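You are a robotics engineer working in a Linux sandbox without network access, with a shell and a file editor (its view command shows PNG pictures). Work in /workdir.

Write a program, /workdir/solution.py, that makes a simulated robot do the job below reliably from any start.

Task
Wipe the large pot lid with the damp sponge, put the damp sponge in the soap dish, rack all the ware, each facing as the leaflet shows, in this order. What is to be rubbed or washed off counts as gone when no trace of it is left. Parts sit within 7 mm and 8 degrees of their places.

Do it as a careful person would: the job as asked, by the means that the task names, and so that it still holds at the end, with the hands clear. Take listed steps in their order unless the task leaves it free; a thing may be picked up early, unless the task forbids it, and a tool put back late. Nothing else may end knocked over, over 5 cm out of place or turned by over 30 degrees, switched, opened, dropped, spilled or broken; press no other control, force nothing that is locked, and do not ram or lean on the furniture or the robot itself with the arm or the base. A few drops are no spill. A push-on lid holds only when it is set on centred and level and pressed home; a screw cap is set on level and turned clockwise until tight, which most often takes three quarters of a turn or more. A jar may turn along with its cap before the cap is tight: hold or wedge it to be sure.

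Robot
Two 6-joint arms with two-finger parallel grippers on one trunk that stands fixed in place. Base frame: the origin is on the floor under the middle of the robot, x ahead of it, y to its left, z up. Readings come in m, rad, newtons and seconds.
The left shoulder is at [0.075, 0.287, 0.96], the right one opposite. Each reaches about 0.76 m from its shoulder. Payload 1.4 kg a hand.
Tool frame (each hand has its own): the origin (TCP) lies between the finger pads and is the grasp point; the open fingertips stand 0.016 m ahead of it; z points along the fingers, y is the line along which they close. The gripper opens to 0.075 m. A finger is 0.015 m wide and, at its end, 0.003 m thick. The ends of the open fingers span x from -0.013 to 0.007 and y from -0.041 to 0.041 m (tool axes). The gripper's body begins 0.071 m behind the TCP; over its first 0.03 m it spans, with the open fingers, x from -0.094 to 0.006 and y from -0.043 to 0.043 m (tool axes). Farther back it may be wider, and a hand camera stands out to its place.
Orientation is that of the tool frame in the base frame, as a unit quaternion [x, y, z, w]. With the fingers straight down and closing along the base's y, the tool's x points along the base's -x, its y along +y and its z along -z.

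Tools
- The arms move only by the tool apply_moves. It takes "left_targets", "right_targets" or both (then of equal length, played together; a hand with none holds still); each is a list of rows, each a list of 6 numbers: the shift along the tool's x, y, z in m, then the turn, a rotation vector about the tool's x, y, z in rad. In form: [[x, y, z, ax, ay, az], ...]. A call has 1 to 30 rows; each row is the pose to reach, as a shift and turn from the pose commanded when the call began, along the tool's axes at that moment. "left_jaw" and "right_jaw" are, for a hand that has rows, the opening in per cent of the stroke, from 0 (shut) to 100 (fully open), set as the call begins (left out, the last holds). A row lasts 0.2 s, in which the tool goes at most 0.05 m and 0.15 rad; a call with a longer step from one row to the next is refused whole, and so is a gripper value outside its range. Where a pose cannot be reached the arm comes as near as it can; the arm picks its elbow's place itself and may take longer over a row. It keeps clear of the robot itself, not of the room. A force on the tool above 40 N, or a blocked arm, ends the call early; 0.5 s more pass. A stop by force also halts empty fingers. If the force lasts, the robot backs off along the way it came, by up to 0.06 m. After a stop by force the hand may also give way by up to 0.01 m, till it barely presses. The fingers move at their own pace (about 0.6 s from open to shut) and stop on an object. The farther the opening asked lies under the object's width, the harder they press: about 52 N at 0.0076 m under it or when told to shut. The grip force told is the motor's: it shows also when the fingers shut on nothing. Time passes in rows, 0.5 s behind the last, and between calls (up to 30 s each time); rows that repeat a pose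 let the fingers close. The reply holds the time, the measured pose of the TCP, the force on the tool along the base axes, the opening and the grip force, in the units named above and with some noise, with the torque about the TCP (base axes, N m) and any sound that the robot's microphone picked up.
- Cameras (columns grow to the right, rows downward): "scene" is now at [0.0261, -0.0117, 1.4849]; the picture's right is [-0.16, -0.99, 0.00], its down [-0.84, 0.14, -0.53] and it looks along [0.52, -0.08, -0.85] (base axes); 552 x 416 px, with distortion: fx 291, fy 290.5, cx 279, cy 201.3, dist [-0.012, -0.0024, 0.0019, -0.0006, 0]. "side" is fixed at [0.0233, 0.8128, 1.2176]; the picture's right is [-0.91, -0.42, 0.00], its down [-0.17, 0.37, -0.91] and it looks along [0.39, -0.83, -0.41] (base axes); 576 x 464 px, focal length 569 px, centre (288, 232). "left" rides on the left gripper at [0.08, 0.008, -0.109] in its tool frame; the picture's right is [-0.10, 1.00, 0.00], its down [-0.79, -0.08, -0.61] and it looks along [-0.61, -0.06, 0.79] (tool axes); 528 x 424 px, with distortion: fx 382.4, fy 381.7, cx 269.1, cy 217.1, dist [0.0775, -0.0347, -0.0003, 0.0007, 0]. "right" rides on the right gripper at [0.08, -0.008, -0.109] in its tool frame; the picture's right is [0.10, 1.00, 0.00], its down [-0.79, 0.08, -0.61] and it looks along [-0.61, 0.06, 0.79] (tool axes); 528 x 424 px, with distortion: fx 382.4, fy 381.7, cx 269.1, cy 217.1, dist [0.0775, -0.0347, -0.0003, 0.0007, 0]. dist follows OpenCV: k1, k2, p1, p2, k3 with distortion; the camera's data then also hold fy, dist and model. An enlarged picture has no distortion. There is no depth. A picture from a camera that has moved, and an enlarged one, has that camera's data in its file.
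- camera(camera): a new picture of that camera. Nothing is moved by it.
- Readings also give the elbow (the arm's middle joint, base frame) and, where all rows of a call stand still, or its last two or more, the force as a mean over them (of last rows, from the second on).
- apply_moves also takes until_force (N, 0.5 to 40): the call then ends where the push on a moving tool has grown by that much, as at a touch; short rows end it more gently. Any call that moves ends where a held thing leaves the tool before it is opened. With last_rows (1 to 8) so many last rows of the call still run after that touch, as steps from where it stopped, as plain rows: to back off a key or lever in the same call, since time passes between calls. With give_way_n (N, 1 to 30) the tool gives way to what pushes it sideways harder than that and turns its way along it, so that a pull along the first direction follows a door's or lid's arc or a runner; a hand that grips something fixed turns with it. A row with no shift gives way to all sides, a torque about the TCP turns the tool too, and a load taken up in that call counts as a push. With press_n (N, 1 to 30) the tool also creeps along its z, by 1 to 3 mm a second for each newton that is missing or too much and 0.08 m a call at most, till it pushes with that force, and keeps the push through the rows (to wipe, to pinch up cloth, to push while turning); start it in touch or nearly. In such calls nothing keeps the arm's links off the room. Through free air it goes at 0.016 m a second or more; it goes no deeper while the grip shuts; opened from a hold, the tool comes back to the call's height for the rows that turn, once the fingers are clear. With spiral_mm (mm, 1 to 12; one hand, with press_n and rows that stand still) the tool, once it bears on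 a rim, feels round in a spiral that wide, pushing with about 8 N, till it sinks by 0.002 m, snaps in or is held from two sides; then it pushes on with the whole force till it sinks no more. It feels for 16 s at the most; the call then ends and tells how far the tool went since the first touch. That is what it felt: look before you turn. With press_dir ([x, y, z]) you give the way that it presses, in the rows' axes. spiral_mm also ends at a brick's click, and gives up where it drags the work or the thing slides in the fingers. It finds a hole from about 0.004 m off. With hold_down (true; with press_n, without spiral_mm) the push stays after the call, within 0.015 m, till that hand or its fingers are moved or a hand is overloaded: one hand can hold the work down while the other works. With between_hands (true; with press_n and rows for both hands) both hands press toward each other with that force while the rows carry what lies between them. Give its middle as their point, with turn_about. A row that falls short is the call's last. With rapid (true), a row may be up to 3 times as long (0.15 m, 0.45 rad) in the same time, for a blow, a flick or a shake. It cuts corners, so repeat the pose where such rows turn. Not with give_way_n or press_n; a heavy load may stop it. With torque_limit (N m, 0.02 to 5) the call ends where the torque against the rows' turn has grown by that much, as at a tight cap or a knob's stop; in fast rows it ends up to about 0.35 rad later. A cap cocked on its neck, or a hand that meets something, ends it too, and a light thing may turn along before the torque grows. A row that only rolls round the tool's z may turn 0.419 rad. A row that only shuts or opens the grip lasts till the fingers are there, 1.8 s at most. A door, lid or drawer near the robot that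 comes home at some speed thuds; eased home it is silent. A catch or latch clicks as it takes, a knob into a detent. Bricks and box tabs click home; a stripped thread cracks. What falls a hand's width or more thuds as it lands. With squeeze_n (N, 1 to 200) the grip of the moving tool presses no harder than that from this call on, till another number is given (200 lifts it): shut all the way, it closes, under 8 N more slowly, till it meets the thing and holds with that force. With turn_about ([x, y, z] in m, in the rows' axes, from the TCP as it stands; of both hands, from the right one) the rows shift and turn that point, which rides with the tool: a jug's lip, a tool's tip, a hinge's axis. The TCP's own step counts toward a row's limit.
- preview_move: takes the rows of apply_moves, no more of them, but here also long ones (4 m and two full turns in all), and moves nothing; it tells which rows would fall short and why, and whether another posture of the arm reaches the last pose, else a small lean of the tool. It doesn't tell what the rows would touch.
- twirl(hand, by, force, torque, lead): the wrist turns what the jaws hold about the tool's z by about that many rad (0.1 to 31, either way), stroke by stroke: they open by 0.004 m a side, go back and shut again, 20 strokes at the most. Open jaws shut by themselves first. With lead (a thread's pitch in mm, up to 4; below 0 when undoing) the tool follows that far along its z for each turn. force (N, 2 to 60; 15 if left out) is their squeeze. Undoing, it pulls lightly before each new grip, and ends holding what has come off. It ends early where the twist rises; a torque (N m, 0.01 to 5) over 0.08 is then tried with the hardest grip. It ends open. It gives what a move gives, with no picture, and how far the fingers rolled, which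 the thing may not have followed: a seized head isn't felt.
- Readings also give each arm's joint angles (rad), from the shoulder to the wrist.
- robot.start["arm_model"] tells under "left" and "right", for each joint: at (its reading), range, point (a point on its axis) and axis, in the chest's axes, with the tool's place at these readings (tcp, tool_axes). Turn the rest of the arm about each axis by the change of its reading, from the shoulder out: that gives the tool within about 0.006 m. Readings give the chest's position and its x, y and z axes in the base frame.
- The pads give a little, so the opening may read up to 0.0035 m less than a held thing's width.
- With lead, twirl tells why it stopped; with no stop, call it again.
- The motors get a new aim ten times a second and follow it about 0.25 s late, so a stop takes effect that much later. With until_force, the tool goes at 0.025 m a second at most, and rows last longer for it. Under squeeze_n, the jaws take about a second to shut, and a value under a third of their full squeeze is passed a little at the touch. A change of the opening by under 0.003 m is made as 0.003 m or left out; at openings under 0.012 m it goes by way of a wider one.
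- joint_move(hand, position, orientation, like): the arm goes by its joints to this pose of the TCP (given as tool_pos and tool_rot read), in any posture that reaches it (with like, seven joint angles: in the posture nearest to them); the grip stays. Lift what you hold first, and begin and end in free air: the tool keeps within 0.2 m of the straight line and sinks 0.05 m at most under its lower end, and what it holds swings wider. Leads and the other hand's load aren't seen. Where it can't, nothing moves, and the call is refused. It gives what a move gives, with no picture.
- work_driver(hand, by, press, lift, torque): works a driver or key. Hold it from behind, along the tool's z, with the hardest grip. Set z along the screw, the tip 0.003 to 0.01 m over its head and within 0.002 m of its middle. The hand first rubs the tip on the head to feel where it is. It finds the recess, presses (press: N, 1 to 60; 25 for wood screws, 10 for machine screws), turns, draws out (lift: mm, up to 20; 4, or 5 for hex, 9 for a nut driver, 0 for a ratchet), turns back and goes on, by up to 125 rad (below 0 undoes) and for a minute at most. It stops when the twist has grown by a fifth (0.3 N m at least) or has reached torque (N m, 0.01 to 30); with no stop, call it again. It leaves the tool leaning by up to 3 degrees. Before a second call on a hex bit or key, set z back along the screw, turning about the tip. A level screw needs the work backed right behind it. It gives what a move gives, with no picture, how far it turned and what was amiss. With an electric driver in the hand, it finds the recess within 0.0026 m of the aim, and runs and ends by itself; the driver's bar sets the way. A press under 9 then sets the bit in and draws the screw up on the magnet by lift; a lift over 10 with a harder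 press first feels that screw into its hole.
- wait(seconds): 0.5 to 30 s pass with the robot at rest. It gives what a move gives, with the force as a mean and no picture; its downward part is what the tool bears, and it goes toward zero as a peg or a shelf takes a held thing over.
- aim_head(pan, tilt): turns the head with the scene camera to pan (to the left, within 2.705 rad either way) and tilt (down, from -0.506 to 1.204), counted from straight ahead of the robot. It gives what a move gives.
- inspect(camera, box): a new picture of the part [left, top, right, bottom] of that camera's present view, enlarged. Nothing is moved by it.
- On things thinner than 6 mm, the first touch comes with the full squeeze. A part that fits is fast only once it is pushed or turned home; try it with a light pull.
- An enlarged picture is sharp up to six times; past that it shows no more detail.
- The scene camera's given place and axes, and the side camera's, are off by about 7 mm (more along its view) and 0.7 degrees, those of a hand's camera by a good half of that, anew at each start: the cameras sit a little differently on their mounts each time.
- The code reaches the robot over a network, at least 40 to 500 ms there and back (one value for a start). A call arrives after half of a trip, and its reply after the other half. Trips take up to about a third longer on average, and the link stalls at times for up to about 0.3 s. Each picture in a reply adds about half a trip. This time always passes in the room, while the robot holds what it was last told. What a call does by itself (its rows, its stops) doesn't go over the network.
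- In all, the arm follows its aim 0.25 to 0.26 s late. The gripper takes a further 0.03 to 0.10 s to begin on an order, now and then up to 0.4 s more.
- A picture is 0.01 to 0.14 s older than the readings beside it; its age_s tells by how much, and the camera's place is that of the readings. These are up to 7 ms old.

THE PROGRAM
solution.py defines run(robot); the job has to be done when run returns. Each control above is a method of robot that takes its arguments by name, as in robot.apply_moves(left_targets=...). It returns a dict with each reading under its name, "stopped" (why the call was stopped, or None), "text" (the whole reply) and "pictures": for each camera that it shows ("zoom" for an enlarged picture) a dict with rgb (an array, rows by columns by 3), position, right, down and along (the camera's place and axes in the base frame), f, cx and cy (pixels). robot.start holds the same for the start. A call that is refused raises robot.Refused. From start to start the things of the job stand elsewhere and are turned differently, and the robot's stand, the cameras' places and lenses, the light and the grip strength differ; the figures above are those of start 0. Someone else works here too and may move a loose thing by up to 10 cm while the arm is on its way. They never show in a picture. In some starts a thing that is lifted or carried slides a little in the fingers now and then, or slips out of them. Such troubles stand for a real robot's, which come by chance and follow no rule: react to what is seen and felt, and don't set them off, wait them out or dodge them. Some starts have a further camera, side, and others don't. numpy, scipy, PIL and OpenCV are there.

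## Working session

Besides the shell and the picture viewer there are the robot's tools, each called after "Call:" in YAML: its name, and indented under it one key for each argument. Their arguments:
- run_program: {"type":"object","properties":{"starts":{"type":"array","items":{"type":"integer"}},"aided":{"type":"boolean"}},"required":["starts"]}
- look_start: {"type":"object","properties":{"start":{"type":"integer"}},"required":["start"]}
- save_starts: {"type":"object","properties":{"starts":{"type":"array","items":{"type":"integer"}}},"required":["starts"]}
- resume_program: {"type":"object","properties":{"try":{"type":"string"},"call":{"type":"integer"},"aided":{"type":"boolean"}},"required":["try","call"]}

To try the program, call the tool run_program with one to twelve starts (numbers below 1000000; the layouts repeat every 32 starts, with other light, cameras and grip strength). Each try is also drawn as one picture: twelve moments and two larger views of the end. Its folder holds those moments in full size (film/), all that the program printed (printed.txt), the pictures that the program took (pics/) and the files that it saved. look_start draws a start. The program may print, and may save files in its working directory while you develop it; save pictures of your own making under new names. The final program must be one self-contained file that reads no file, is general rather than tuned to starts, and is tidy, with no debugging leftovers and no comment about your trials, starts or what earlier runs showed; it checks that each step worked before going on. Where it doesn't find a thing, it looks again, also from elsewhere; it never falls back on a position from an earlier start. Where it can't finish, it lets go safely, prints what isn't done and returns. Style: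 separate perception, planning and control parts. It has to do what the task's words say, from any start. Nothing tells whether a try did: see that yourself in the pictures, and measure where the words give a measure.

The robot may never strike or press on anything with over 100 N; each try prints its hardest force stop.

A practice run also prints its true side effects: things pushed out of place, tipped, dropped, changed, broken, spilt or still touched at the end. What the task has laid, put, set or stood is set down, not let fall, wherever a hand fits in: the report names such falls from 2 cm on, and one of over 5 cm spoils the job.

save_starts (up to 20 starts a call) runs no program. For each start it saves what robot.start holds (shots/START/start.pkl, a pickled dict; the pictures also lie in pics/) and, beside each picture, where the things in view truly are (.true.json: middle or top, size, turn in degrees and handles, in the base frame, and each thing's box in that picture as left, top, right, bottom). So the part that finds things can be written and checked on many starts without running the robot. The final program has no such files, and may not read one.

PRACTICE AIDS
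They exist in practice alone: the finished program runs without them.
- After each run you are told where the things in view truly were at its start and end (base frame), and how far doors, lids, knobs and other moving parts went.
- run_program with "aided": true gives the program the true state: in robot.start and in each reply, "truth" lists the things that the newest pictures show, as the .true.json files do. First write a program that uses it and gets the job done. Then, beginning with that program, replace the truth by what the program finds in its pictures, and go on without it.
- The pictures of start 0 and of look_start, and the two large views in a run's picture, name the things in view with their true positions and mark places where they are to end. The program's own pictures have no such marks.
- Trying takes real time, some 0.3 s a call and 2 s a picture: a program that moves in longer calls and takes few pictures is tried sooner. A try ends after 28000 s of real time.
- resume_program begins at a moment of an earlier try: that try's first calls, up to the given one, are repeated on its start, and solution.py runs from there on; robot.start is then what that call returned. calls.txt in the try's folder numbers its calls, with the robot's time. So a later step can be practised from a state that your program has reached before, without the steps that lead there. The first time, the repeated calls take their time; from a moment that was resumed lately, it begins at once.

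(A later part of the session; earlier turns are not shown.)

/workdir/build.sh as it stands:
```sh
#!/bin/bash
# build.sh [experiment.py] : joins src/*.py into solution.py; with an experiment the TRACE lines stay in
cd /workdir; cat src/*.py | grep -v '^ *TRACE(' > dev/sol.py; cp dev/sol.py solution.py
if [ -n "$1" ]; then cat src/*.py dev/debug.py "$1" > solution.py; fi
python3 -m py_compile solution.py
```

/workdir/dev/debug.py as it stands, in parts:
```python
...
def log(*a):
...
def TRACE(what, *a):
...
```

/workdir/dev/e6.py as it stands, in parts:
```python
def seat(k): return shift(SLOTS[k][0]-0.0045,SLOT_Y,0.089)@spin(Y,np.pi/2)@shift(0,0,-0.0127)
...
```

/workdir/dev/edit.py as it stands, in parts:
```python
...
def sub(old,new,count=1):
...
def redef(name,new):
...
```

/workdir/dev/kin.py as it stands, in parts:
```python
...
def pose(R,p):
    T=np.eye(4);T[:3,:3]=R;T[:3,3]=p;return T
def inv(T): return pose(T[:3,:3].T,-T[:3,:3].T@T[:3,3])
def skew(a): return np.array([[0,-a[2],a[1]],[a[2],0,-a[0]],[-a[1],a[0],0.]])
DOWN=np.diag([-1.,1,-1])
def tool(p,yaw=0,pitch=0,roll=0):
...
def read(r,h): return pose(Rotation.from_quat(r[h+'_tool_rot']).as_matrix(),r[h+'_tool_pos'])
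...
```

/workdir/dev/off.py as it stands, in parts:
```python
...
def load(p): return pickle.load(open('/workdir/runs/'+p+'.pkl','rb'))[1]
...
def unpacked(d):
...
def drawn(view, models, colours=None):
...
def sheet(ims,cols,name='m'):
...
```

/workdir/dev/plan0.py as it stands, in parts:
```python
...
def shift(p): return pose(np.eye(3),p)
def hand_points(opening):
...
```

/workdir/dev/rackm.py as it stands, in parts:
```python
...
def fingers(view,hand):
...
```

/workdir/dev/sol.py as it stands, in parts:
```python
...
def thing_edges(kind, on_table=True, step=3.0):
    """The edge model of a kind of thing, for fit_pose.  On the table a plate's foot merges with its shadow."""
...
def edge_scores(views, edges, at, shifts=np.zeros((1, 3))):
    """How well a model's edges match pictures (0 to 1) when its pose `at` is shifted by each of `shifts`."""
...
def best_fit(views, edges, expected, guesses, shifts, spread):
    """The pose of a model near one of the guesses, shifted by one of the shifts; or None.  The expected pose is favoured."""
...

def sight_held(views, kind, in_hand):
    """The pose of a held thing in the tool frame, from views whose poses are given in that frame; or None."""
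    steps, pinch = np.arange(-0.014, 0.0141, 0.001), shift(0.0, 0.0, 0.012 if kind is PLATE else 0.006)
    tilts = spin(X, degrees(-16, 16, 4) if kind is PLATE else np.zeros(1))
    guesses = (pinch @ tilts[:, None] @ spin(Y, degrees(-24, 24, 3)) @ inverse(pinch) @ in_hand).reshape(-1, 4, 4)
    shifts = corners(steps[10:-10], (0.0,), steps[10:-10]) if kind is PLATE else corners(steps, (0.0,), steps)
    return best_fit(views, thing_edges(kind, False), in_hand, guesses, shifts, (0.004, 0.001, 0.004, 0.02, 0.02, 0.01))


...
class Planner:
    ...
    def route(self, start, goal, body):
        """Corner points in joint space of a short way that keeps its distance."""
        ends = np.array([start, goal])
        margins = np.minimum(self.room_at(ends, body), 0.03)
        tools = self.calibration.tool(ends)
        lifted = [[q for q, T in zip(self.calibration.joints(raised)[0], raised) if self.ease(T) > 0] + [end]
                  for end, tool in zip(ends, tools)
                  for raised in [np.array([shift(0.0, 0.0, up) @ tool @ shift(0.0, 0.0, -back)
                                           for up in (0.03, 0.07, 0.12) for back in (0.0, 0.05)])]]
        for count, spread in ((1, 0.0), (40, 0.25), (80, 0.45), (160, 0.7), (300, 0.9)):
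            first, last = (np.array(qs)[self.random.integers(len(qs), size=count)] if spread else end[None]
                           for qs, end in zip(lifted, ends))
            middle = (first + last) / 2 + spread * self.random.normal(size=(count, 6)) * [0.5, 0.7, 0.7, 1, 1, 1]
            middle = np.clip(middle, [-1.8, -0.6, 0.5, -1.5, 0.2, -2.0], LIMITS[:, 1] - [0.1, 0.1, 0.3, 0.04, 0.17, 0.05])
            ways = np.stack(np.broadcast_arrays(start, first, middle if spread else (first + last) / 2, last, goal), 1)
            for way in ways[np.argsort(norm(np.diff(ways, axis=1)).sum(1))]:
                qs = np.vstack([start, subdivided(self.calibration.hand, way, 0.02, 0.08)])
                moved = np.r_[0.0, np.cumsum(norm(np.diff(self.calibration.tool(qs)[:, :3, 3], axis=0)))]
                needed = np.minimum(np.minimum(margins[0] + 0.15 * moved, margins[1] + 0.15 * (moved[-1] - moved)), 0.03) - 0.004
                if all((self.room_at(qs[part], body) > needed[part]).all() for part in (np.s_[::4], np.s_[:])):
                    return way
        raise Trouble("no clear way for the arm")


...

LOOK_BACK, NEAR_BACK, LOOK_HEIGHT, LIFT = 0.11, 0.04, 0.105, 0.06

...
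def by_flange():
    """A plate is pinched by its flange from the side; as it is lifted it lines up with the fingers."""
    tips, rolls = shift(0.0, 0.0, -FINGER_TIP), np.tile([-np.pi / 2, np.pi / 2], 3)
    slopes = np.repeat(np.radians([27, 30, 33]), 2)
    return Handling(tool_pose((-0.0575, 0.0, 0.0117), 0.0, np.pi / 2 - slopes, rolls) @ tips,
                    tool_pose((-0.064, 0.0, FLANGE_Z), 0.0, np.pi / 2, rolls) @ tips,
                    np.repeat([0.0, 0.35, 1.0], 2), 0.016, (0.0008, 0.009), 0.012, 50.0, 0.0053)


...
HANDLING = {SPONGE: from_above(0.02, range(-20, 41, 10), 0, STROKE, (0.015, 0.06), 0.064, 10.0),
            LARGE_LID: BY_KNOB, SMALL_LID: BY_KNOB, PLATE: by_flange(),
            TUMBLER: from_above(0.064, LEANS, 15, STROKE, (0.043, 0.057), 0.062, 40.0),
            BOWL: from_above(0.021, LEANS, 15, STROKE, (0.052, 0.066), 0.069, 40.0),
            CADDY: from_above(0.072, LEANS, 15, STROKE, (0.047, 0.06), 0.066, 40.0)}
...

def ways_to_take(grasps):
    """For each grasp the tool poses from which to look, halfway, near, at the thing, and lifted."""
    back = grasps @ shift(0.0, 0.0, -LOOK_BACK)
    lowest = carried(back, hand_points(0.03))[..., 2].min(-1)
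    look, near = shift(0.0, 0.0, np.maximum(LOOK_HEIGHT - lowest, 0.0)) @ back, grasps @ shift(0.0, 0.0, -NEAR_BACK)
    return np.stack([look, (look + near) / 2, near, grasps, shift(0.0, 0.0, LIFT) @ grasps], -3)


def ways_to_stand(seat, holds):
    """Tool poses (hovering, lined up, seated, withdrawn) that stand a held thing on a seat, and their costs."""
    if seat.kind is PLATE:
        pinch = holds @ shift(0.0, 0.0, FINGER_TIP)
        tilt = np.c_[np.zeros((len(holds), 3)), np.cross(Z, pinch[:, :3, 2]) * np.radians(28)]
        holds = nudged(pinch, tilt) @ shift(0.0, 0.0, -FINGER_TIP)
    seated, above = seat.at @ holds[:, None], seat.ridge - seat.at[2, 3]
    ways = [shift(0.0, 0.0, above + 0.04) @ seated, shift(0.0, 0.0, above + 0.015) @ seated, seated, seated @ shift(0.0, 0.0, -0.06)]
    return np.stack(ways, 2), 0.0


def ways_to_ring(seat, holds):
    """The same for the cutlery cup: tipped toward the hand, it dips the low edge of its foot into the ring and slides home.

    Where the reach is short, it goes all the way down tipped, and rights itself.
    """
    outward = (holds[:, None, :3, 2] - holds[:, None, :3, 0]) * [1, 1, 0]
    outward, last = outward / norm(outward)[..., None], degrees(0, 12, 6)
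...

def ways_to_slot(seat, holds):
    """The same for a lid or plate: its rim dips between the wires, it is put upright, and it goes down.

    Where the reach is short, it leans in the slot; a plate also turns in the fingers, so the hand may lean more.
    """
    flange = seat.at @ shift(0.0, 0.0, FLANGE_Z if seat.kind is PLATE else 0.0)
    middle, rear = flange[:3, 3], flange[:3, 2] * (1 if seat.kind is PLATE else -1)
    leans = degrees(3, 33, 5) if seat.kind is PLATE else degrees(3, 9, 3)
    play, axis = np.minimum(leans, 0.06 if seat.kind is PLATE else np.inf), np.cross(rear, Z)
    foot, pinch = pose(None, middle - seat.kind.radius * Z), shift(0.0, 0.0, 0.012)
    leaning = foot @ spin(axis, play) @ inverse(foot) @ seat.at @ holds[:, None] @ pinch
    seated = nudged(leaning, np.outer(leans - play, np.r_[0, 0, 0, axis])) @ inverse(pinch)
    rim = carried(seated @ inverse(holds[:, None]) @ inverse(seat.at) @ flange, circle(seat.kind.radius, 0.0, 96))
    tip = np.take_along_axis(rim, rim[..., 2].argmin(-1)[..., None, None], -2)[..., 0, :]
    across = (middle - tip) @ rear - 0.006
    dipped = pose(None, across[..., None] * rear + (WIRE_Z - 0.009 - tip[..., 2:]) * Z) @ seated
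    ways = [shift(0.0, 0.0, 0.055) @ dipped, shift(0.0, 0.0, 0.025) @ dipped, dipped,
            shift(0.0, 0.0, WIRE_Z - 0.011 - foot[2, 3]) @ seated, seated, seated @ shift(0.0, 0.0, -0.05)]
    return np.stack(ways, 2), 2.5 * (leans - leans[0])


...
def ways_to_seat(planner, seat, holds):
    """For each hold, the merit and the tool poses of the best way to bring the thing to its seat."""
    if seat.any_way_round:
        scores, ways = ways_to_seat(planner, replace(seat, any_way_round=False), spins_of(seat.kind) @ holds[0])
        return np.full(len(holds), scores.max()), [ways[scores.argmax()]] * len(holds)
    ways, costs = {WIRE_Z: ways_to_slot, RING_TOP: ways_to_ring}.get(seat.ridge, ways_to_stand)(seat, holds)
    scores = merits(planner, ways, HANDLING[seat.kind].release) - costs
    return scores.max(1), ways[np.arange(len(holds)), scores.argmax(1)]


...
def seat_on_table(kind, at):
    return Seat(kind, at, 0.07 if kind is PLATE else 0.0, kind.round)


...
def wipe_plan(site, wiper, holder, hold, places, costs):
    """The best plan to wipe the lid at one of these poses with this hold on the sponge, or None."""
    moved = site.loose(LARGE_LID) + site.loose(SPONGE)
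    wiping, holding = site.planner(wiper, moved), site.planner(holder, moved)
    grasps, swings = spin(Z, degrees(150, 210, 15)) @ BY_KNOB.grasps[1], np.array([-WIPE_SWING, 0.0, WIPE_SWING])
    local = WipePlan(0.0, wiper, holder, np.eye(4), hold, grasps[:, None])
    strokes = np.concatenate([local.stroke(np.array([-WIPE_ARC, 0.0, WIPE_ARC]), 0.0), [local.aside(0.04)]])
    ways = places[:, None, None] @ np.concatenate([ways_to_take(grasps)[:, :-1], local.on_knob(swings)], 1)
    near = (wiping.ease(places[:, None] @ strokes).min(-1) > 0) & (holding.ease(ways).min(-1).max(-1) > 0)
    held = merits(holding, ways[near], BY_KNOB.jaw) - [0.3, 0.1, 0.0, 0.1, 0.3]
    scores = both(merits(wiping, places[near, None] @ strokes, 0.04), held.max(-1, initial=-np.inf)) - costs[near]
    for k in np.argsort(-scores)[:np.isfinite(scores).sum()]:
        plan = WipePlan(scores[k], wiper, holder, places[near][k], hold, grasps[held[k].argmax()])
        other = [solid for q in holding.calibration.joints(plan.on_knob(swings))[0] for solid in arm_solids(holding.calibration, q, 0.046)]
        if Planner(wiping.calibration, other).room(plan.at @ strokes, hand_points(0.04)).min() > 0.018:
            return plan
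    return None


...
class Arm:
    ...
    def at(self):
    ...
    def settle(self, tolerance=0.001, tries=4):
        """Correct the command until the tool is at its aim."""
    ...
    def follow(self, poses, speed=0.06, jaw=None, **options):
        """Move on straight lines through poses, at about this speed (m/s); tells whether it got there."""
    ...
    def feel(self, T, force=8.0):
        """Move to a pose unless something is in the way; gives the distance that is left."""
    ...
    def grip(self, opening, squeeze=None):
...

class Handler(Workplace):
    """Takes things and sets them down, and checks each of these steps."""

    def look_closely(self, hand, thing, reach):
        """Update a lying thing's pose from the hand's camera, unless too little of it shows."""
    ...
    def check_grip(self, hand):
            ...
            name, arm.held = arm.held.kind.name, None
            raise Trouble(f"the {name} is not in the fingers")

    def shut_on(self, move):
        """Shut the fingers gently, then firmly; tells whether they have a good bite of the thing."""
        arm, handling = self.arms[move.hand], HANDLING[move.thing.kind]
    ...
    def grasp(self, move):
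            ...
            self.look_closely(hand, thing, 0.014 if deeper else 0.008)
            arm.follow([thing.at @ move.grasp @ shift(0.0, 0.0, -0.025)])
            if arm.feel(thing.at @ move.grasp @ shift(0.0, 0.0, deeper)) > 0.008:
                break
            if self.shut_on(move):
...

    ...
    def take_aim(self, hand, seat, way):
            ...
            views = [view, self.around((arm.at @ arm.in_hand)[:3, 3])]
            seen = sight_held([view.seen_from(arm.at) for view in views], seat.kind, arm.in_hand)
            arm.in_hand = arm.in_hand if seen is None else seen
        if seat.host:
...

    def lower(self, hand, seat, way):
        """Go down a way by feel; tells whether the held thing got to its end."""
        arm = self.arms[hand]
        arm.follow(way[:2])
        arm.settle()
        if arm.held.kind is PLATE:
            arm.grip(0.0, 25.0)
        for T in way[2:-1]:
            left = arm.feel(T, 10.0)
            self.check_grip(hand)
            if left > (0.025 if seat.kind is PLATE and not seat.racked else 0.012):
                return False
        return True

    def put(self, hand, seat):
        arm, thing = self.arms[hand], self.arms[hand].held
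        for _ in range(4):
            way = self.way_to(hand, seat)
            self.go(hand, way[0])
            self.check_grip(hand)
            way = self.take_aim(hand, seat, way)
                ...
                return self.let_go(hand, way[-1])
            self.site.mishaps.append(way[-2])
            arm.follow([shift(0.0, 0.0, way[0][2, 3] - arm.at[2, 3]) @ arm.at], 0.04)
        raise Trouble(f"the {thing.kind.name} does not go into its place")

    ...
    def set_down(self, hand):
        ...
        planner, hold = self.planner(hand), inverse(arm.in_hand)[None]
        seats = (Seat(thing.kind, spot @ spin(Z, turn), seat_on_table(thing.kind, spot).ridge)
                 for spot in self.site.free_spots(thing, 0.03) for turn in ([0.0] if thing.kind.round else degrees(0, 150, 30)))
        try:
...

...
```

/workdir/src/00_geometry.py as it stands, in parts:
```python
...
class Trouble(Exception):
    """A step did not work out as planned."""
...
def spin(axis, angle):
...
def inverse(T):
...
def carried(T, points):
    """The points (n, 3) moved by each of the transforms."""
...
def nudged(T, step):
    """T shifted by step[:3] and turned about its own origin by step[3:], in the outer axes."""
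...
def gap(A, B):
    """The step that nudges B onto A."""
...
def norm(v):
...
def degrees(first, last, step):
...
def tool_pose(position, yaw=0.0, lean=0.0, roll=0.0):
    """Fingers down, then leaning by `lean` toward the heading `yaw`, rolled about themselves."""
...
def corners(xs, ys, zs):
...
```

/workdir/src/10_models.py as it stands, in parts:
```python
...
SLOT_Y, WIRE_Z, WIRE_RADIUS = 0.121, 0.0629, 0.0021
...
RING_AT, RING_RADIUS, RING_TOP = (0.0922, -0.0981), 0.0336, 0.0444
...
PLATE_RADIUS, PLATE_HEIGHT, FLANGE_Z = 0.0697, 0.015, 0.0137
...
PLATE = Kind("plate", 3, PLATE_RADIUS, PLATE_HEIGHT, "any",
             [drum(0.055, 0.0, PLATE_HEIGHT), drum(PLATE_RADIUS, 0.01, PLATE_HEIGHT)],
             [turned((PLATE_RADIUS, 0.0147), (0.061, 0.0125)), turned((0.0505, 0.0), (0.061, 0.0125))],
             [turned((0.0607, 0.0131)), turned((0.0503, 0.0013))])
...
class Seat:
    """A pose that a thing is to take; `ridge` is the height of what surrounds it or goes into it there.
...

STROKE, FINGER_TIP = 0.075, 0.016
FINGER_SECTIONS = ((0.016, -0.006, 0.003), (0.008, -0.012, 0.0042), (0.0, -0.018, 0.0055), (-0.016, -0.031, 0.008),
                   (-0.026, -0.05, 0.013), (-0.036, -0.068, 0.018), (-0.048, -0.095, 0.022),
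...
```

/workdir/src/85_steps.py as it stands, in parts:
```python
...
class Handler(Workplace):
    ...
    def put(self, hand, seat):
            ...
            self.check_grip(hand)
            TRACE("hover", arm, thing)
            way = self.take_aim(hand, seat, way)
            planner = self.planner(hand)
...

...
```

```bash
cd /workdir && cat dev/e11.py | head -60; grep -v "^   at" runs/038_start16/log.txt | cut -c1-150 | tail -25; cat dev/t38.py | head -40; cd dev; python3 ins.py 035 bad | cut -c1-130 | tail -42
```

```text
def run(robot):
    w = begin(robot)
    def f():
        w.get_ready(); save(w, 'ready')
        d = w.site.drainer; out = []
        for hand in HANDS:
            arm = w.arms[hand]; visited = []
            for k in range(5):
                planner = w.planner(hand)
                aim = carried(d, np.array([[-0.085, SLOT_Y, 0.025]]))
                tools = viewpoints(planner, aim, 0.03)
                cams = tools @ arm.calibration.mount()
                dirs = cams[:, :3, 3] - aim; dist = norm(dirs); dirs /= dist[:, None]
                want = [np.array(v) / norm(np.array(v)) for v in ([0, 0, 1.], [-0.1, -0.8 * SIDE[hand], 0.6], [-0.7, 0, 0.7], [-0.5, -0.6 * SIDE[hand], 0.6], [0.0, 0.7 * SIDE[hand], 0.7])][k]
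                i = np.argmax(dirs @ want - 0.5 * dist)
                w.go(hand, tools[i], STROKE)
                v = arm.look(); fit = sight_drainer(v, inverse(d) @ v.at, False)
                at = fit.at if fit else inverse(d) @ v.at
                u = v.project(aim[0])[0]
                z = View(w.robot.inspect(camera=hand, box=[int(max(0, u[0] - 110)), int(max(0, u[1] - 88)), int(min(527, u[0] + 110)), int(min(423, u[1] + 88))])['pictures']['zoom'])
                z.at = at @ inverse(v.told) @ z.told
                out.append(packed(z)); picture(z.rgb[:, :, ::-1], 'seat'); log(hand, k, bool(fit), at[:3, 3] * 1000)
            w.park(hand)
        pickle.dump(out, open('seats.pkl', 'wb'))
        arm = w.arms['right']
        T = tool_pose(carried(d, np.array([-TRAY_X + 0.018, -0.06, 0.034])[None])[0] , 0.0, 0.3)
        w.go('right', shift(0, 0, 0.09) @ T, 0.0); arm.follow([T]); arm.settle()
        for k in range(4):
            ok = arm.follow([shift(-0.012 * (k + 1), 0, 0) @ T], 0.02, until_force=15.0); log('pull', k, ok, arm.force, gap(arm.at, T) * 1000)
            if not ok: break
        snap(w, arm.at[:3, 3], 'pull', 0.2, ('side', 'scene', 'right'))
        arm.follow([shift(0.005, 0, 0) @ arm.at, shift(0.005, 0, 0.08) @ arm.at])
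    guarded(w, f)
survey seated 14  d001 t 8 c20 w16 p4
SAVED ready call 57 t 124.8 wall 100
left 0 True [-62.2 220.2 239.1]
left 1 True [-134.   300.7  187.7]
left 2 False [-263.9  140.9  177.5]
left 3 True [-181.7  260.5  171. ]
left 4 True [-162.9   46.7  230.8]
right 0 True [-81.7  17.  265.2]
right 1 True [-138.5  -61.7  183.6]
right 2 True [-241.1  127.7  201.4]
right 3 True [-181.2  -19.   164.2]
right 4 True [-238.1  227.3  197.9]
pull 0 True [3.  0.  0.3] [ -8.5   1.7   0.4   2.8 -12.1   2.4]
pull 1 True [ 4.9  0.3 -0.2] [-14.7   0.2   0.1   1.8 -35.7  -1.9]
pull 2 True [ 5.9  0.  -2.2] [-17.7   0.5   2.4   3.8 -73.   -6.9]
pull 3 True [ 7.6 -0.2  0.1] [ -23.1    1.6    4.9    8.1 -103.8  -11. ]
END ['wiping the large lid', 'putting the sponge in the soap dish', 'racking a large lid', 'racking a small lid', 'racking a plate', 'racking a plate'
from off import *
pick=['12/d036','13/d021','13/d026','14/d030','15/d022','15/d027','17/d017','17/d049','19/d062','20/d017','22/d051','23/d050','23/d077','24/d047','25/d017','26/d017','22/d021','15/d043']
ims=[]
for p in pick:
    d=pickle.load(open('../runs/035_start%s_heldplate.pkl'%p,'rb'));vs=[unpacked(v) for v in d['views']];g=d['guess'];e=thing_edges(PLATE,False)
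    sg=np.sign(g[1,2]);pinch=shift(0,0,0.012);tl=degrees(-4,9,1)
    sw=nudged(g,np.r_[gap(d['at'],g)[0],0,gap(d['at'],g)[2],0,0,0])
    sc=[max(edge_scores(vs[:1],e,pinch@spin(X,sg*t)@inverse(pinch)@sw,corners((0,),(-0.001,-0.0005,0,0.0005,0.001),(0,)))) for t in tl]
    print(p,'fit tilt %.1f'%np.degrees(sg*gap(d['at'],g)[3]),'hand best %.0f'%np.degrees(tl[np.argmax(sc)]),np.array(sc))
    a=vs[0].rgb[:220,190:340,::-1];b=drawn(vs[0],[(e,d['at'])])[:220,190:340]
    ims.append(cv2.resize(np.hstack([a,b]),None,fx=1.6,fy=1.6,interpolation=cv2.INTER_CUBIC))
sheet(ims[:16],4)
15 bowl r 527.4 63.4 0.46 [ 0.8 0.1 -0.2 5.1 59.9 -0.9] d088 |  | [24] 
15 bowl r 527.4 63.2 0.45 [ -3.1 0.3 6.3 -3.3 -10. 0.9] d090 |  | [22] 
15 bowl r 527.4 63.0 0.45 [-0.1 0.3 -0.3 -0.2 -0.1 0.2] d092 |  | [21] 
15 bowl r 527.4 62.6 0.21 [ 13. 0.1 1.8 -9.2 211.8 0.9] d105 |  | [42] 
15 bowl r 527.4 62.6 0.35 [ 8.2 0.2 12. -3.8 151.8 0.5] d107 |  | [32] 
15 bowl r 527.4 62.6 0.47 [ -5.3 -0.1 2.4 -1. -196.7 0.5] d109 |  | [33] 
15 bowl r 527.4 62.6 0.37 [ 0.1 -0.2 0.7 8.1 4.5 -1.1] d111 |  | [33] ok
15 bowl r 527.4 63.4 0.35 [-3.5 -0.5 -3.7 -3.1 54. 0.1] d117 | 0.89 168 [ 0.6 -1.4 1.3 -2.1 -3.1  | [27] 
15 bowl r 527.4 63.2 0.47 [ -3.4 0.2 2.7 24. -42.6 -3. ] d119 |  | [23] 
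15 bowl r 527.4 63.2 0.47 [ 0.9 -0.8 -1.1 -5.7 -0.4 0.7] d121 | 0.88 200 [ 1.6 -0.7 0.5 -4.4 4.8 3 | [24] 
15 bowl r 527.4 63.0 0.55 [-0.1 0.8 0.4 -9.1 10.4 0.9] d123 |  | [23] 
15 bowl r 527.4 62.6 0.39 [ 6.9 -0.6 2. 13.8 67.8 -0.4] d130 |  | [21] 
15 bowl r 527.4 62.6 0.34 [ 1.8 -0. -1.4 -3.7 21.4 0.6] d132 |  | [21] 
15 bowl r 527.4 62.6 0.30 [ 3.2 -0.3 -2.1 -10.2 65.5 0.6] d134 | 0.96 225 [ 0.2 -1.8 0.7 -1.4 -2.4  | [21] 
15 bowl r 527.4 62.6 0.36 [ 2.6 0. -0. -11.4 58.3 0.7] d136 |  | [22] 
17 plate l 604.4 2.0 0.37 [-1.5 -1.1 -2.2 -3.5 0.3 0.7] d017 |  | [4, 11, 14] 
17 plate l 604.4 2.2 0.37 [ -0.4 -0.8 -2.3 -10.2 -1. 3. ] d019 | 0.81 185 [ 0.1 2.7 -0.1 -2. -6.7 2 | [3, 9, 10] ok
17 plate r 554.2 1.9 0.31 [ -0. 3.7 2. -72.8 -2.1 -5.6] d049 |  | [3, 2, 12] 
22 plate l 583.6 5.3 0.45 [ -13.6 14.5 -4.1 -190.6 -153.9 19.9] d021 |  | [] 
22 plate l 583.6 5.3 0.41 [-1.2 -0.1 -2.5 -0.5 -4.2 -5.8] d022 |  | [8, 16] 
22 plate l 583.6 2.5 0.62 [ 7. -12.5 2.9 169.7 52.3 2.5] d024 |  | [2, 19] 
22 plate l 583.6 2.5 0.53 [-0.7 -0.1 0.6 5.2 -0.4 -5.8] d026 |  | [4, 9, 12] ok
22 plate r 533.5 2.2 0.49 [ -0.8 4.9 -2. -80.4 -3.4 -14. ] d051 | 0.93 521 [-0.9 0.4 0.5 -2.8 -2.4 1 | [] 
23 plate l 640.2 2.1 0.44 [ -4.7 0.6 -1.7 17.4 -51.1 -1.1] d022 |  | [2, 14] 
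23 plate l 640.2 2.4 0.48 [ 1.3 -0. 2.3 -0.1 0.3 8.9] d024 | 0.82 596 [ 0.1 2.8 -1.1 -0.8 2. 5. | [1, 10, 28] 
23 plate l 640.2 2.2 0.56 [ 3.5 0.7 -0.1 -12.9 0.5 -7.8] d026 | 0.89 713 [0.1 2.3 0.9 1.2 2.1 5.7] | [6, 7, 29] 
23 plate r 640.2 2.2 0.54 [-3.3 -4.9 -5. 60.9 0.1 3.4] d050 |  | [33] 
23 plate r 640.2 2.7 0.26 [ -1. -9.1 -0.1 125.5 0.4 -1.1] d052 |  | [3] 
23 plate r 590.1 1.9 0.52 [-0.5 -3.7 -1.8 50.5 0.1 1. ] d077 |  | [2, 2, 28] 
23 plate r 590.1 2.2 0.50 [ 7.8 0.8 0.9 -8.4 54.2 -10. ] d079 |  | [2, 6, 18] 
23 plate r 590.1 2.2 0.54 [-1. 0.3 -0.2 -1.9 1.2 -0.6] d081 |  | [1, 1, 25] 
23 plate r 590.1 2.2 0.54 [ 1.3 0.1 -1. -11.2 0. 0.3] d083 |  | [2, 11, 13] 
23 plate l 590.1 2.1 0.63 [ -4. -0.1 -4.8 7.2 -52.4 -9.5] d091 |  | [2, 8, 9] ok
23 bowl r 559.6 61.2 0.68 [-0.3 0. 2. 3.2 46.2 -0.5] d111 |  | [14] 
23 bowl r 559.6 61.2 0.65 [ -1.5 -0.1 0.8 -10. -42.1 2. ] d113 |  | [18] 
23 bowl r 559.6 61.2 0.74 [ 1.2 -0.1 -2.1 4.8 23.6 -0.6] d115 |  | [14] 
23 bowl r 559.6 61.2 0.72 [-0.1 -0.2 0. 5.8 -3.5 -1.1] d117 |  | [13] 
24 cutlery r 703.2 56.4 0.76 [ 3.4 0.1 -0.9 -4. 2.8 1.2] d068 |  | [2, 4, 8, 30] 
24 cutlery r 703.2 55.8 0.91 [ 10. 0.5 -18.4 -4.4 210. 1.8] d070 |  | [] 
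26 plate l 601.5 2.1 0.38 [ 6.1 4.7 0.8 -67.6 52.5 -2.1] d017 |  | [] 
26 plate l 601.5 2.1 0.40 [ 0.7 -0.3 -1.5 10.5 -1.6 0.8] d018 |  | [2, 7, 8] ok
26 plate r 551.3 3.3 0.60 [ 6.6 -9.1 2.3 121.3 52.1 2.4] d048 |  | [] 
```

```bash
cd /workdir/dev; python3 ins.py 035 | head -30; cat > t39.py <<'E'
import glob,re,collections,numpy as np
D=collections.defaultdict(list)
for f in sorted(glob.glob('/workdir/runs/035_*/log.txt')):
    last=None;rack=False
    for l in open(f):
        if l.startswith('  hover'): rack=False
        if l.startswith('   sighted'): rack=True
        m=re.match(r"  in (.*?) open.*F \[(.*?)\] miss \[(.*?)\] \['(.*?)'\]",l)
        if m: last=(m[1],float(m[3].split()[2]),float(m[4]),float(m[2].split()[2]))
        if l.startswith('  out') and last: D[last[0],rack].append(last[1:]);last=None
for k in sorted(D):
    a=np.array(D[k]);print(k,len(a),'z',np.sort(a[:,0])[[0,len(a)//2]],np.sort(a[:,0])[-5:],'left',np.sort(a[:,1])[-4:])
E
python3 t39.py; grep -h TROUBLE ../runs/035_*/log.txt | sed 's/ t [0-9].*//' | sort | uniq -c | sort -rn; grep -h "^END" ../runs/035_*/log.txt | cut -c1-150
```

```text
('bowl', False, '') 16
('bowl', False, 'ok') 15
('bowl', True, '') 3
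('bowl', True, 'ok') 21
('cutlery cup', False, '') 1
('cutlery cup', False, 'ok') 10
('large lid', False, '') 1
('large lid', False, 'ok') 12
('plate', False, '') 18
('plate', False, 'NOT SEATED') 1
('plate', False, 'ok') 23
('plate', True, '') 9
('plate', True, 'ok') 9
('small lid', False, 'ok') 12
('tumbler', False, 'ok') 25
('tumbler', True, 'ok') 11
('bowl', False) 4 z [0.2 0.9] [0.2 0.7 0.9 1.5] left [0.8 1.5 1.7 1.7]
('bowl', True) 36 z [0.2 1.4] [2.7 3.5 3.6 4.1 5.5] left [ 4.1  4.2  5.7 32.6]
('cutlery cup', False) 1 z [1.9 1.9] [1.9] left [2.8]
('cutlery cup', True) 10 z [-0.1  2.3] [2.3 2.4 2.7 2.9 9.1] left [2.6 3.  5.8 9.9]
('large lid', True) 12 z [0.1 2.6] [2.7 2.8 3.3 4.  4.1] left [3.5 3.5 4.1 4.9]
('plate', False) 12 z [ 7.2 20.2] [20.4 20.5 21.7 25.4 27.2] left [24.1 24.6 28.3 28.6]
('plate', True) 33 z [-3.1  3. ] [ 6.1  7.4  7.4  7.9 10. ] left [ 9.5 10.6 10.8 11.6]
('small lid', False) 6 z [0.3 1.8] [0.9 1.1 1.8 2.6 3. ] left [2.8 3.1 3.3 3.8]
('small lid', True) 12 z [-0.1  2.1] [2.1 2.1 3.  3.9 4.6] left [2.5 3.8 4.  5. ]
('sponge', False) 12 z [1.7 3.1] [3.2 3.6 4.2 4.5 4.8] left [3.9 4.3 4.6 4.9]
('tumbler', True) 36 z [0.2 2.7] [4.2 4.2 4.8 5.3 5.7] left [4.3 4.9 5.3 6.1]
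      6 TROUBLE the fingers do not get round the plate
      5 TROUBLE the right arm was stopped on its way
      5 TROUBLE the bowl does not go into its place
      4 TROUBLE the plate does not go into its place
      3 TROUBLE the small lid is not where it was
      3 TROUBLE the left arm was stopped on its way
      3 TROUBLE the bowl is not where it was
      2 TROUBLE there is no way to the place of the plate
      1 TROUBLE there is no way to the place of the cutlery cup
      1 TROUBLE the plate is not in the fingers
      1 TROUBLE the large lid is not in the fingers
      1 TROUBLE no clear way for the arm
END ['racking a plate', 'seating a plate properly'] t 1382.6 wall 1752
END [] t 883.8 wall 1128
END [] t 994.6 wall 1406
END ['racking a bowl', 'racking a cutlery cup'] t 1674.1 wall 2029
END ['racking a cutlery cup'] t 979.7 wall 1355
END [] t 1302.3 wall 1726
END [] t 846.6 wall 1161
END [] t 889.6 wall 1276
END ['racking a plate', 'racking a plate'] t 1354.8 wall 1779
END [] t 1183.9 wall 1495
END [] t 1149.4 wall 1365
END [] t 864.9 wall 1265
```

```bash
cd /workdir/dev; cat > p1.py <<'E'
from edit import *
# held plate
redef('sight_held','''
def plate_in_fingers(in_hand, opening, share=1.0):
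    """A held plate's pose with its tilt made good: the wider the fingers stand, the less it has lined up with them."""
    tilt = np.radians(1.5 + share * 6000 * max(opening - 0.0023, 0.0)) + np.arcsin(in_hand[2, 2])
    return PINCH @ spin(X, -np.sign(in_hand[1, 2]) * tilt) @ inverse(PINCH) @ in_hand


def sight_held(views, kind, in_hand, opening):
    """The pose of a held thing in the tool frame, or None.  The views' poses are given in that frame; the hand's own is first."""
    edges, steps, pinch, give = thing_edges(kind, False), np.arange(-0.014, 0.0141, 0.001), shift(0.0, 0.0, 0.006), 1.0
    if kind is PLATE:
        steps, pinch, give = steps[10:-10], PINCH, 0.03
        in_hand = max(plate_in_fingers(in_hand, opening, np.linspace(0.5, 1.4, 10)),
                      key=lambda at: edge_scores(views[:1], edges, at, np.outer(steps / 4, Y)).max())
    guesses = pinch @ spin(Y, degrees(-24, 24, 3)) @ inverse(pinch) @ in_hand
    return best_fit(views, edges, in_hand, guesses, corners(steps, (0.0,), steps), (0.004, 0.001 * give, 0.004, 0.02 * give, 0.02, 0.01 * give))
''')
sub('STROKE, FINGER_TIP = 0.075, 0.016\n','STROKE, FINGER_TIP, PINCH = 0.075, 0.016, shift(0.0, 0.0, 0.012)\n')
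sub("seat.kind, arm.in_hand)\n            arm.in_hand = arm.in_hand if seen is None else seen","seat.kind, arm.in_hand, arm.opening)\n            arm.in_hand = arm.in_hand if seen is None else seen")
sub('''            raise Trouble(f"the {name} is not in the fingers")
''','''            raise Trouble(f"the {name} is not in the fingers")
        if arm.held.kind is PLATE:
            arm.in_hand = plate_in_fingers(arm.in_hand, arm.opening)
''')
sub('''            self.check_grip(hand)
            TRACE("hover", arm, thing)
''','''            TRACE("hover", arm, thing)
''')
sub('''np.eye(4)
        view = arm.look()
''','''np.eye(4)
        self.check_grip(hand)
        view = arm.look()
''')
# route
sub('''        for count, spread in ((1, 0.0), (40, 0.25), (80, 0.45), (160, 0.7), (300, 0.9)):
''','''        for count, spread, tipping in ((1, 0.0, 0.0), (30, 0.02, 0.0), (40, 0.2, 0.0), (80, 0.4, 0.3), (160, 0.7, 1.0), (300, 0.9, 1.0)):
''')
sub('''            middle = (first + last) / 2 + spread * self.random.normal(size=(count, 6)) * [0.5, 0.7, 0.7, 1, 1, 1]
            middle = np.clip(middle, [''','''            detour = spread * self.random.normal(size=(count, 6)) * [0.5, 0.7, 0.7, tipping, tipping, tipping]
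            detour[:, 3] -= detour[:, 1] + detour[:, 2]
            middle = np.clip((first + last) / 2 + detour, [''')
# grasps
sub('tool_pose((-0.0575, 0.0, 0.0117)','tool_pose((-0.058, 0.0, 0.0117)')
sub('0.016, (0.0008, 0.009), 0.012, 50.0, 0.0053)','0.017, (0.0008, 0.009), 0.012, 50.0, 0.005)')
sub('LOOK_BACK, NEAR_BACK, LOOK_HEIGHT, LIFT = 0.11, 0.04, 0.105, 0.06','LOOK_BACK, NEAR_BACK, ENTRY_BACK, LOOK_HEIGHT, LIFT = 0.11, 0.04, 0.022, 0.105, 0.06')
redef('ways_to_take','''
def ways_to_take(grasps):
    """For each grasp the tool poses from which to look, halfway, near, about to close in, at the thing, half lifted and lifted.

    A hand that lies low closes in along the table.
    """
    back, along = grasps @ shift(0.0, 0.0, -LOOK_BACK), grasps[..., :3, 2]
    lowest = carried(back, hand_points(0.03))[..., 2].min(-1)
    look, near = shift(0.0, 0.0, np.maximum(LOOK_HEIGHT - lowest, 0.0)) @ back, grasps @ shift(0.0, 0.0, -NEAR_BACK)
    entry = pose(None, -ENTRY_BACK * np.where(np.abs(grasps[..., 2:3, 1]) > 0.5, along * [1, 1, 0], along)) @ grasps
    return np.stack([look, (look + near) / 2, near, entry, grasps, shift(0.0, 0.0, LIFT / 2) @ grasps, shift(0.0, 0.0, LIFT) @ grasps], -3)
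''')
sub('A hand that lies low closes in along the table.','Fingers that stand one above the other close in along the table.')
sub('ways_to_take(grasps)[:, :-1]','ways_to_take(grasps)[:, :-2]')
redef('ways_to_stand','''
def ways_to_stand(seat, holds):
    """Tool poses (hovering, lined up, seated, withdrawn) that stand a held thing on a seat, and their costs."""
    seated, above = seat.at @ holds[:, None], seat.ridge - seat.at[2, 3]
    ways = [shift(0.0, 0.0, above + 0.04) @ seated, shift(0.0, 0.0, above + 0.015) @ seated, seated, seated @ shift(0.0, 0.0, -0.06)]
    return np.stack(ways, 2), 0.0


def ways_to_lay(seat, holds):
    """The same for a plate on the table: the hand slopes, so the far edge comes down first and the plate turns in the fingers."""
    tips = holds @ shift(0.0, 0.0, FINGER_TIP)
    tilts, axes = np.radians(28) + np.arcsin(tips[:, 2, 2]), np.cross(Z, tips[:, :3, 2])
    seated = seat.at @ nudged(tips, np.c_[0 * axes, axes * (tilts / norm(axes))[:, None]]) @ shift(0.0, 0.0, -FINGER_TIP)
    touching = shift(0.0, 0.0, -carried(seated @ inverse(holds), np.vstack(PLATE.parts))[..., 2].min(-1)) @ seated
    withdrawn = pose(None, -0.03 * seated[:, :3, 2] * [1.0, 1.0, 0.2]) @ seated
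    return np.stack([shift(0.0, 0.0, 0.04) @ touching, shift(0.0, 0.0, 0.015) @ touching, touching, seated, withdrawn], 1)[:, None], 0.0
''')
redef('ways_to_slot','''
def ways_to_slot(seat, holds):
    """The same for a lid or plate: its rim dips between the wires, moves up to the rear one and goes down.

    Where the reach is short, it leans; a plate then goes as deep as the slot lets it, and for the rest turns in the fingers.
    """
    flange = seat.at @ shift(0.0, 0.0, FLANGE_Z if seat.kind is PLATE else 0.0)
    rear, foot = flange[:3, 2] * (1 if seat.kind is PLATE else -1), pose(None, flange[:3, 3] - seat.kind.radius * Z)
    leans, axis, depth = degrees(3, 21 if seat.kind is PLATE else 9, 3), np.cross(rear, Z), WIRE_Z - foot[2, 3]
    play = np.minimum(leans, np.radians(6 if seat.kind is PLATE else 9))

    def leaning(angles, down=depth, across=0.0):
        return (pose(None, np.multiply.outer(depth - down, Z) + across * rear) @ foot @ spin(axis, angles) @ inverse(foot)
                @ seat.at @ holds[:, None])

    seated = nudged(leaning(play) @ PINCH, np.outer(leans - play, np.r_[0, 0, 0, axis])) @ inverse(PINCH)
    ways = [leaning(leans, down, -0.006) for down in (-0.046, -0.016, 0.009)]
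    ways += [leaning(leans, 0.012), leaning(leans, np.minimum(0.005 / np.tan(leans), depth - 0.008), 0.001), seated, seated @ shift(0.0, 0.0, -0.05)]
    return np.stack(ways, 2), 2 * (leans - leans[0]) + 3 * (leans - play)
''')
sub('''    ways, costs = {WIRE_Z: ways_to_slot, RING_TOP: ways_to_ring}.get(seat.ridge, ways_to_stand)(seat, holds)
''','''    plain = ways_to_lay if seat.kind is PLATE else ways_to_stand
    ways, costs = {WIRE_Z: ways_to_slot, RING_TOP: ways_to_ring}.get(seat.ridge, plain)(seat, holds)
''')
sub('return Seat(kind, at, 0.07 if kind is PLATE else 0.0, kind.round)','return Seat(kind, at, 0.0, kind.round)')
sub('Seat(thing.kind, spot @ spin(Z, turn), seat_on_table(thing.kind, spot).ridge)','Seat(thing.kind, spot @ spin(Z, turn))')
sub('''            arm.follow([thing.at @ move.grasp @ shift(0.0, 0.0, -0.025)])
            if arm.feel(thing.at @ move.grasp @ shift(0.0, 0.0, deeper)) > 0.008:
''','''            entry, grasp = ways_to_take(thing.at @ move.grasp)[3:5]
            arm.follow([entry])
            arm.settle(0.002)
            if arm.feel(nudged(grasp, gap(grasp, entry) * deeper / ENTRY_BACK)) > 0.013:
''')
redef('lower','''
    def lower(self, hand, seat, way):
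        """Go down a way by feel; tells whether the held thing got to its end.  For the last step a plate is held loosely."""
        arm = self.arms[hand]
        arm.follow(way[:2])
        arm.settle()
        for T in way[2:-2]:
            left = arm.feel(T, 10.0)
            TRACE("in", arm, arm.held, left)
            self.check_grip(hand)
            if left > 0.012:
                return False
        if seat.kind is PLATE:
            arm.grip(0.0, LOOSE_GRIP)
        left = arm.feel(way[-2], 10.0)
        TRACE("in", arm, arm.held, left)
        if seat.kind is not PLATE:
            self.check_grip(hand)
        return left < 0.012 and gap(arm.at, way[-2])[2] < 0.007 if seat.racked else left < (0.03 if seat.kind is PLATE else 0.012)
''')
sub('''class Handler(Workplace):''','''LOOSE_GRIP = 5.0


class Handler(Workplace):''')
sub('''            self.site.mishaps.append(way[-2])
''','''            self.site.mishaps.append(way[-2])
            arm.grip(0.0, HANDLING[thing.kind].squeeze)
''')
E
python3 p1.py && cd .. && ./build.sh && cd dev && cat > t40.py <<'E'
from off import *
pick=['12/d036','13/d021','13/d026','14/d030','15/d022','15/d027','17/d017','17/d049','19/d062','20/d017','22/d051','23/d050','23/d077','26/d048','22/d021','15/d043']
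import re
ims=[]
for p in pick:
    d=pickle.load(open('../runs/035_start%s_heldplate.pkl'%p,'rb'));vs=[unpacked(v) for v in d['views']];g=d['guess'];e=thing_edges(PLATE,False)
    s=open('../runs/035_start%s/log.txt'%p[:2]).read();op=float(re.findall(r'hover plate open (\S+)',s[:s.index(p[3:])])[-1])/1000
    t0=time.time();g=plate_in_fingers(g,op);at=sight_held(vs,PLATE,g,op)
    print(p,op,None if at is None else (gap(at,g)*1000,edge_scores(vs,e,at)),'%.1f'%(time.time()-t0));at=g if at is None else at
    b=drawn(vs[0],[(e,at)])[:220,190:340];c=drawn(vs[1],[(e,at)])
    ims.append(np.hstack([cv2.resize(b,(210,308),interpolation=cv2.INTER_CUBIC),c[54:362,130:430]]))
sheet(ims[:16],4)
E
python3 t40.py
```

```text
12/d036 0.0021000000000000003 (array([ 0.69,  0.  , -3.93,  0.03,  1.31,  0.  ]), array([0.46])) 0.1
13/d021 0.0024 (array([-0.83, -0.06,  0.14,  0.89,  2.01,  0.  ]), array([0.39])) 0.1
13/d026 0.0019 (array([ 1.94,  0.01, -0.43,  0.24,  3.36,  0.03]), array([0.7])) 0.1
14/d030 0.002 (array([ 1.48,  0.01, -4.61, -0.26, -1.35,  0.  ]), array([0.53])) 0.1
15/d022 0.0019 (array([ 12.87,   0.  ,   4.43,  -0.06, 155.36,  -0.02]), array([0.46])) 0.1
15/d027 0.0019 (array([ 2.53,  0.  , -4.82, -0.  ,  2.87,  0.03]), array([0.66])) 0.1
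17/d017 0.002 (array([ 2.54,  0.01, -1.15, -0.13, 52.25, -0.  ]), array([0.45])) 0.1
17/d049 0.0019 (array([ 24.7 ,  -0.01,  -1.54,   0.15, 361.11,   0.06]), array([0.6])) 0.1
19/d062 0.0021000000000000003 (array([ -5.13,   0.02,  -4.1 ,  -0.13, -52.1 ,   0.01]), array([0.61])) 0.1
20/d017 0.0021000000000000003 (array([ 0.06, -0.01, -4.87, -0.15,  3.84, -0.04]), array([0.68])) 0.1
22/d051 0.0022 (array([ 1.03,  0.  , -4.6 , -0.03, -0.01,  0.01]), array([0.59])) 0.1
23/d050 0.0022 None 0.1
23/d077 0.0019 (array([-2.16, -0.01, -3.36,  0.09,  2.88, -0.02]), array([0.49])) 0.1
26/d048 0.0033 (array([  5.69,   0.72,   0.55, -10.29,  48.1 ,   0.26]), array([0.56])) 0.1
22/d021 0.0053 (array([ -2.81,  -2.17,  -7.7 ,  31.42, -15.99,   0.28]), array([0.58])) 0.1
15/d043 0.0043 (array([ -4.37,  -0.01,  -0.9 ,   0.28, -61.66,  -0.01]), array([0.43])) 0.1
```

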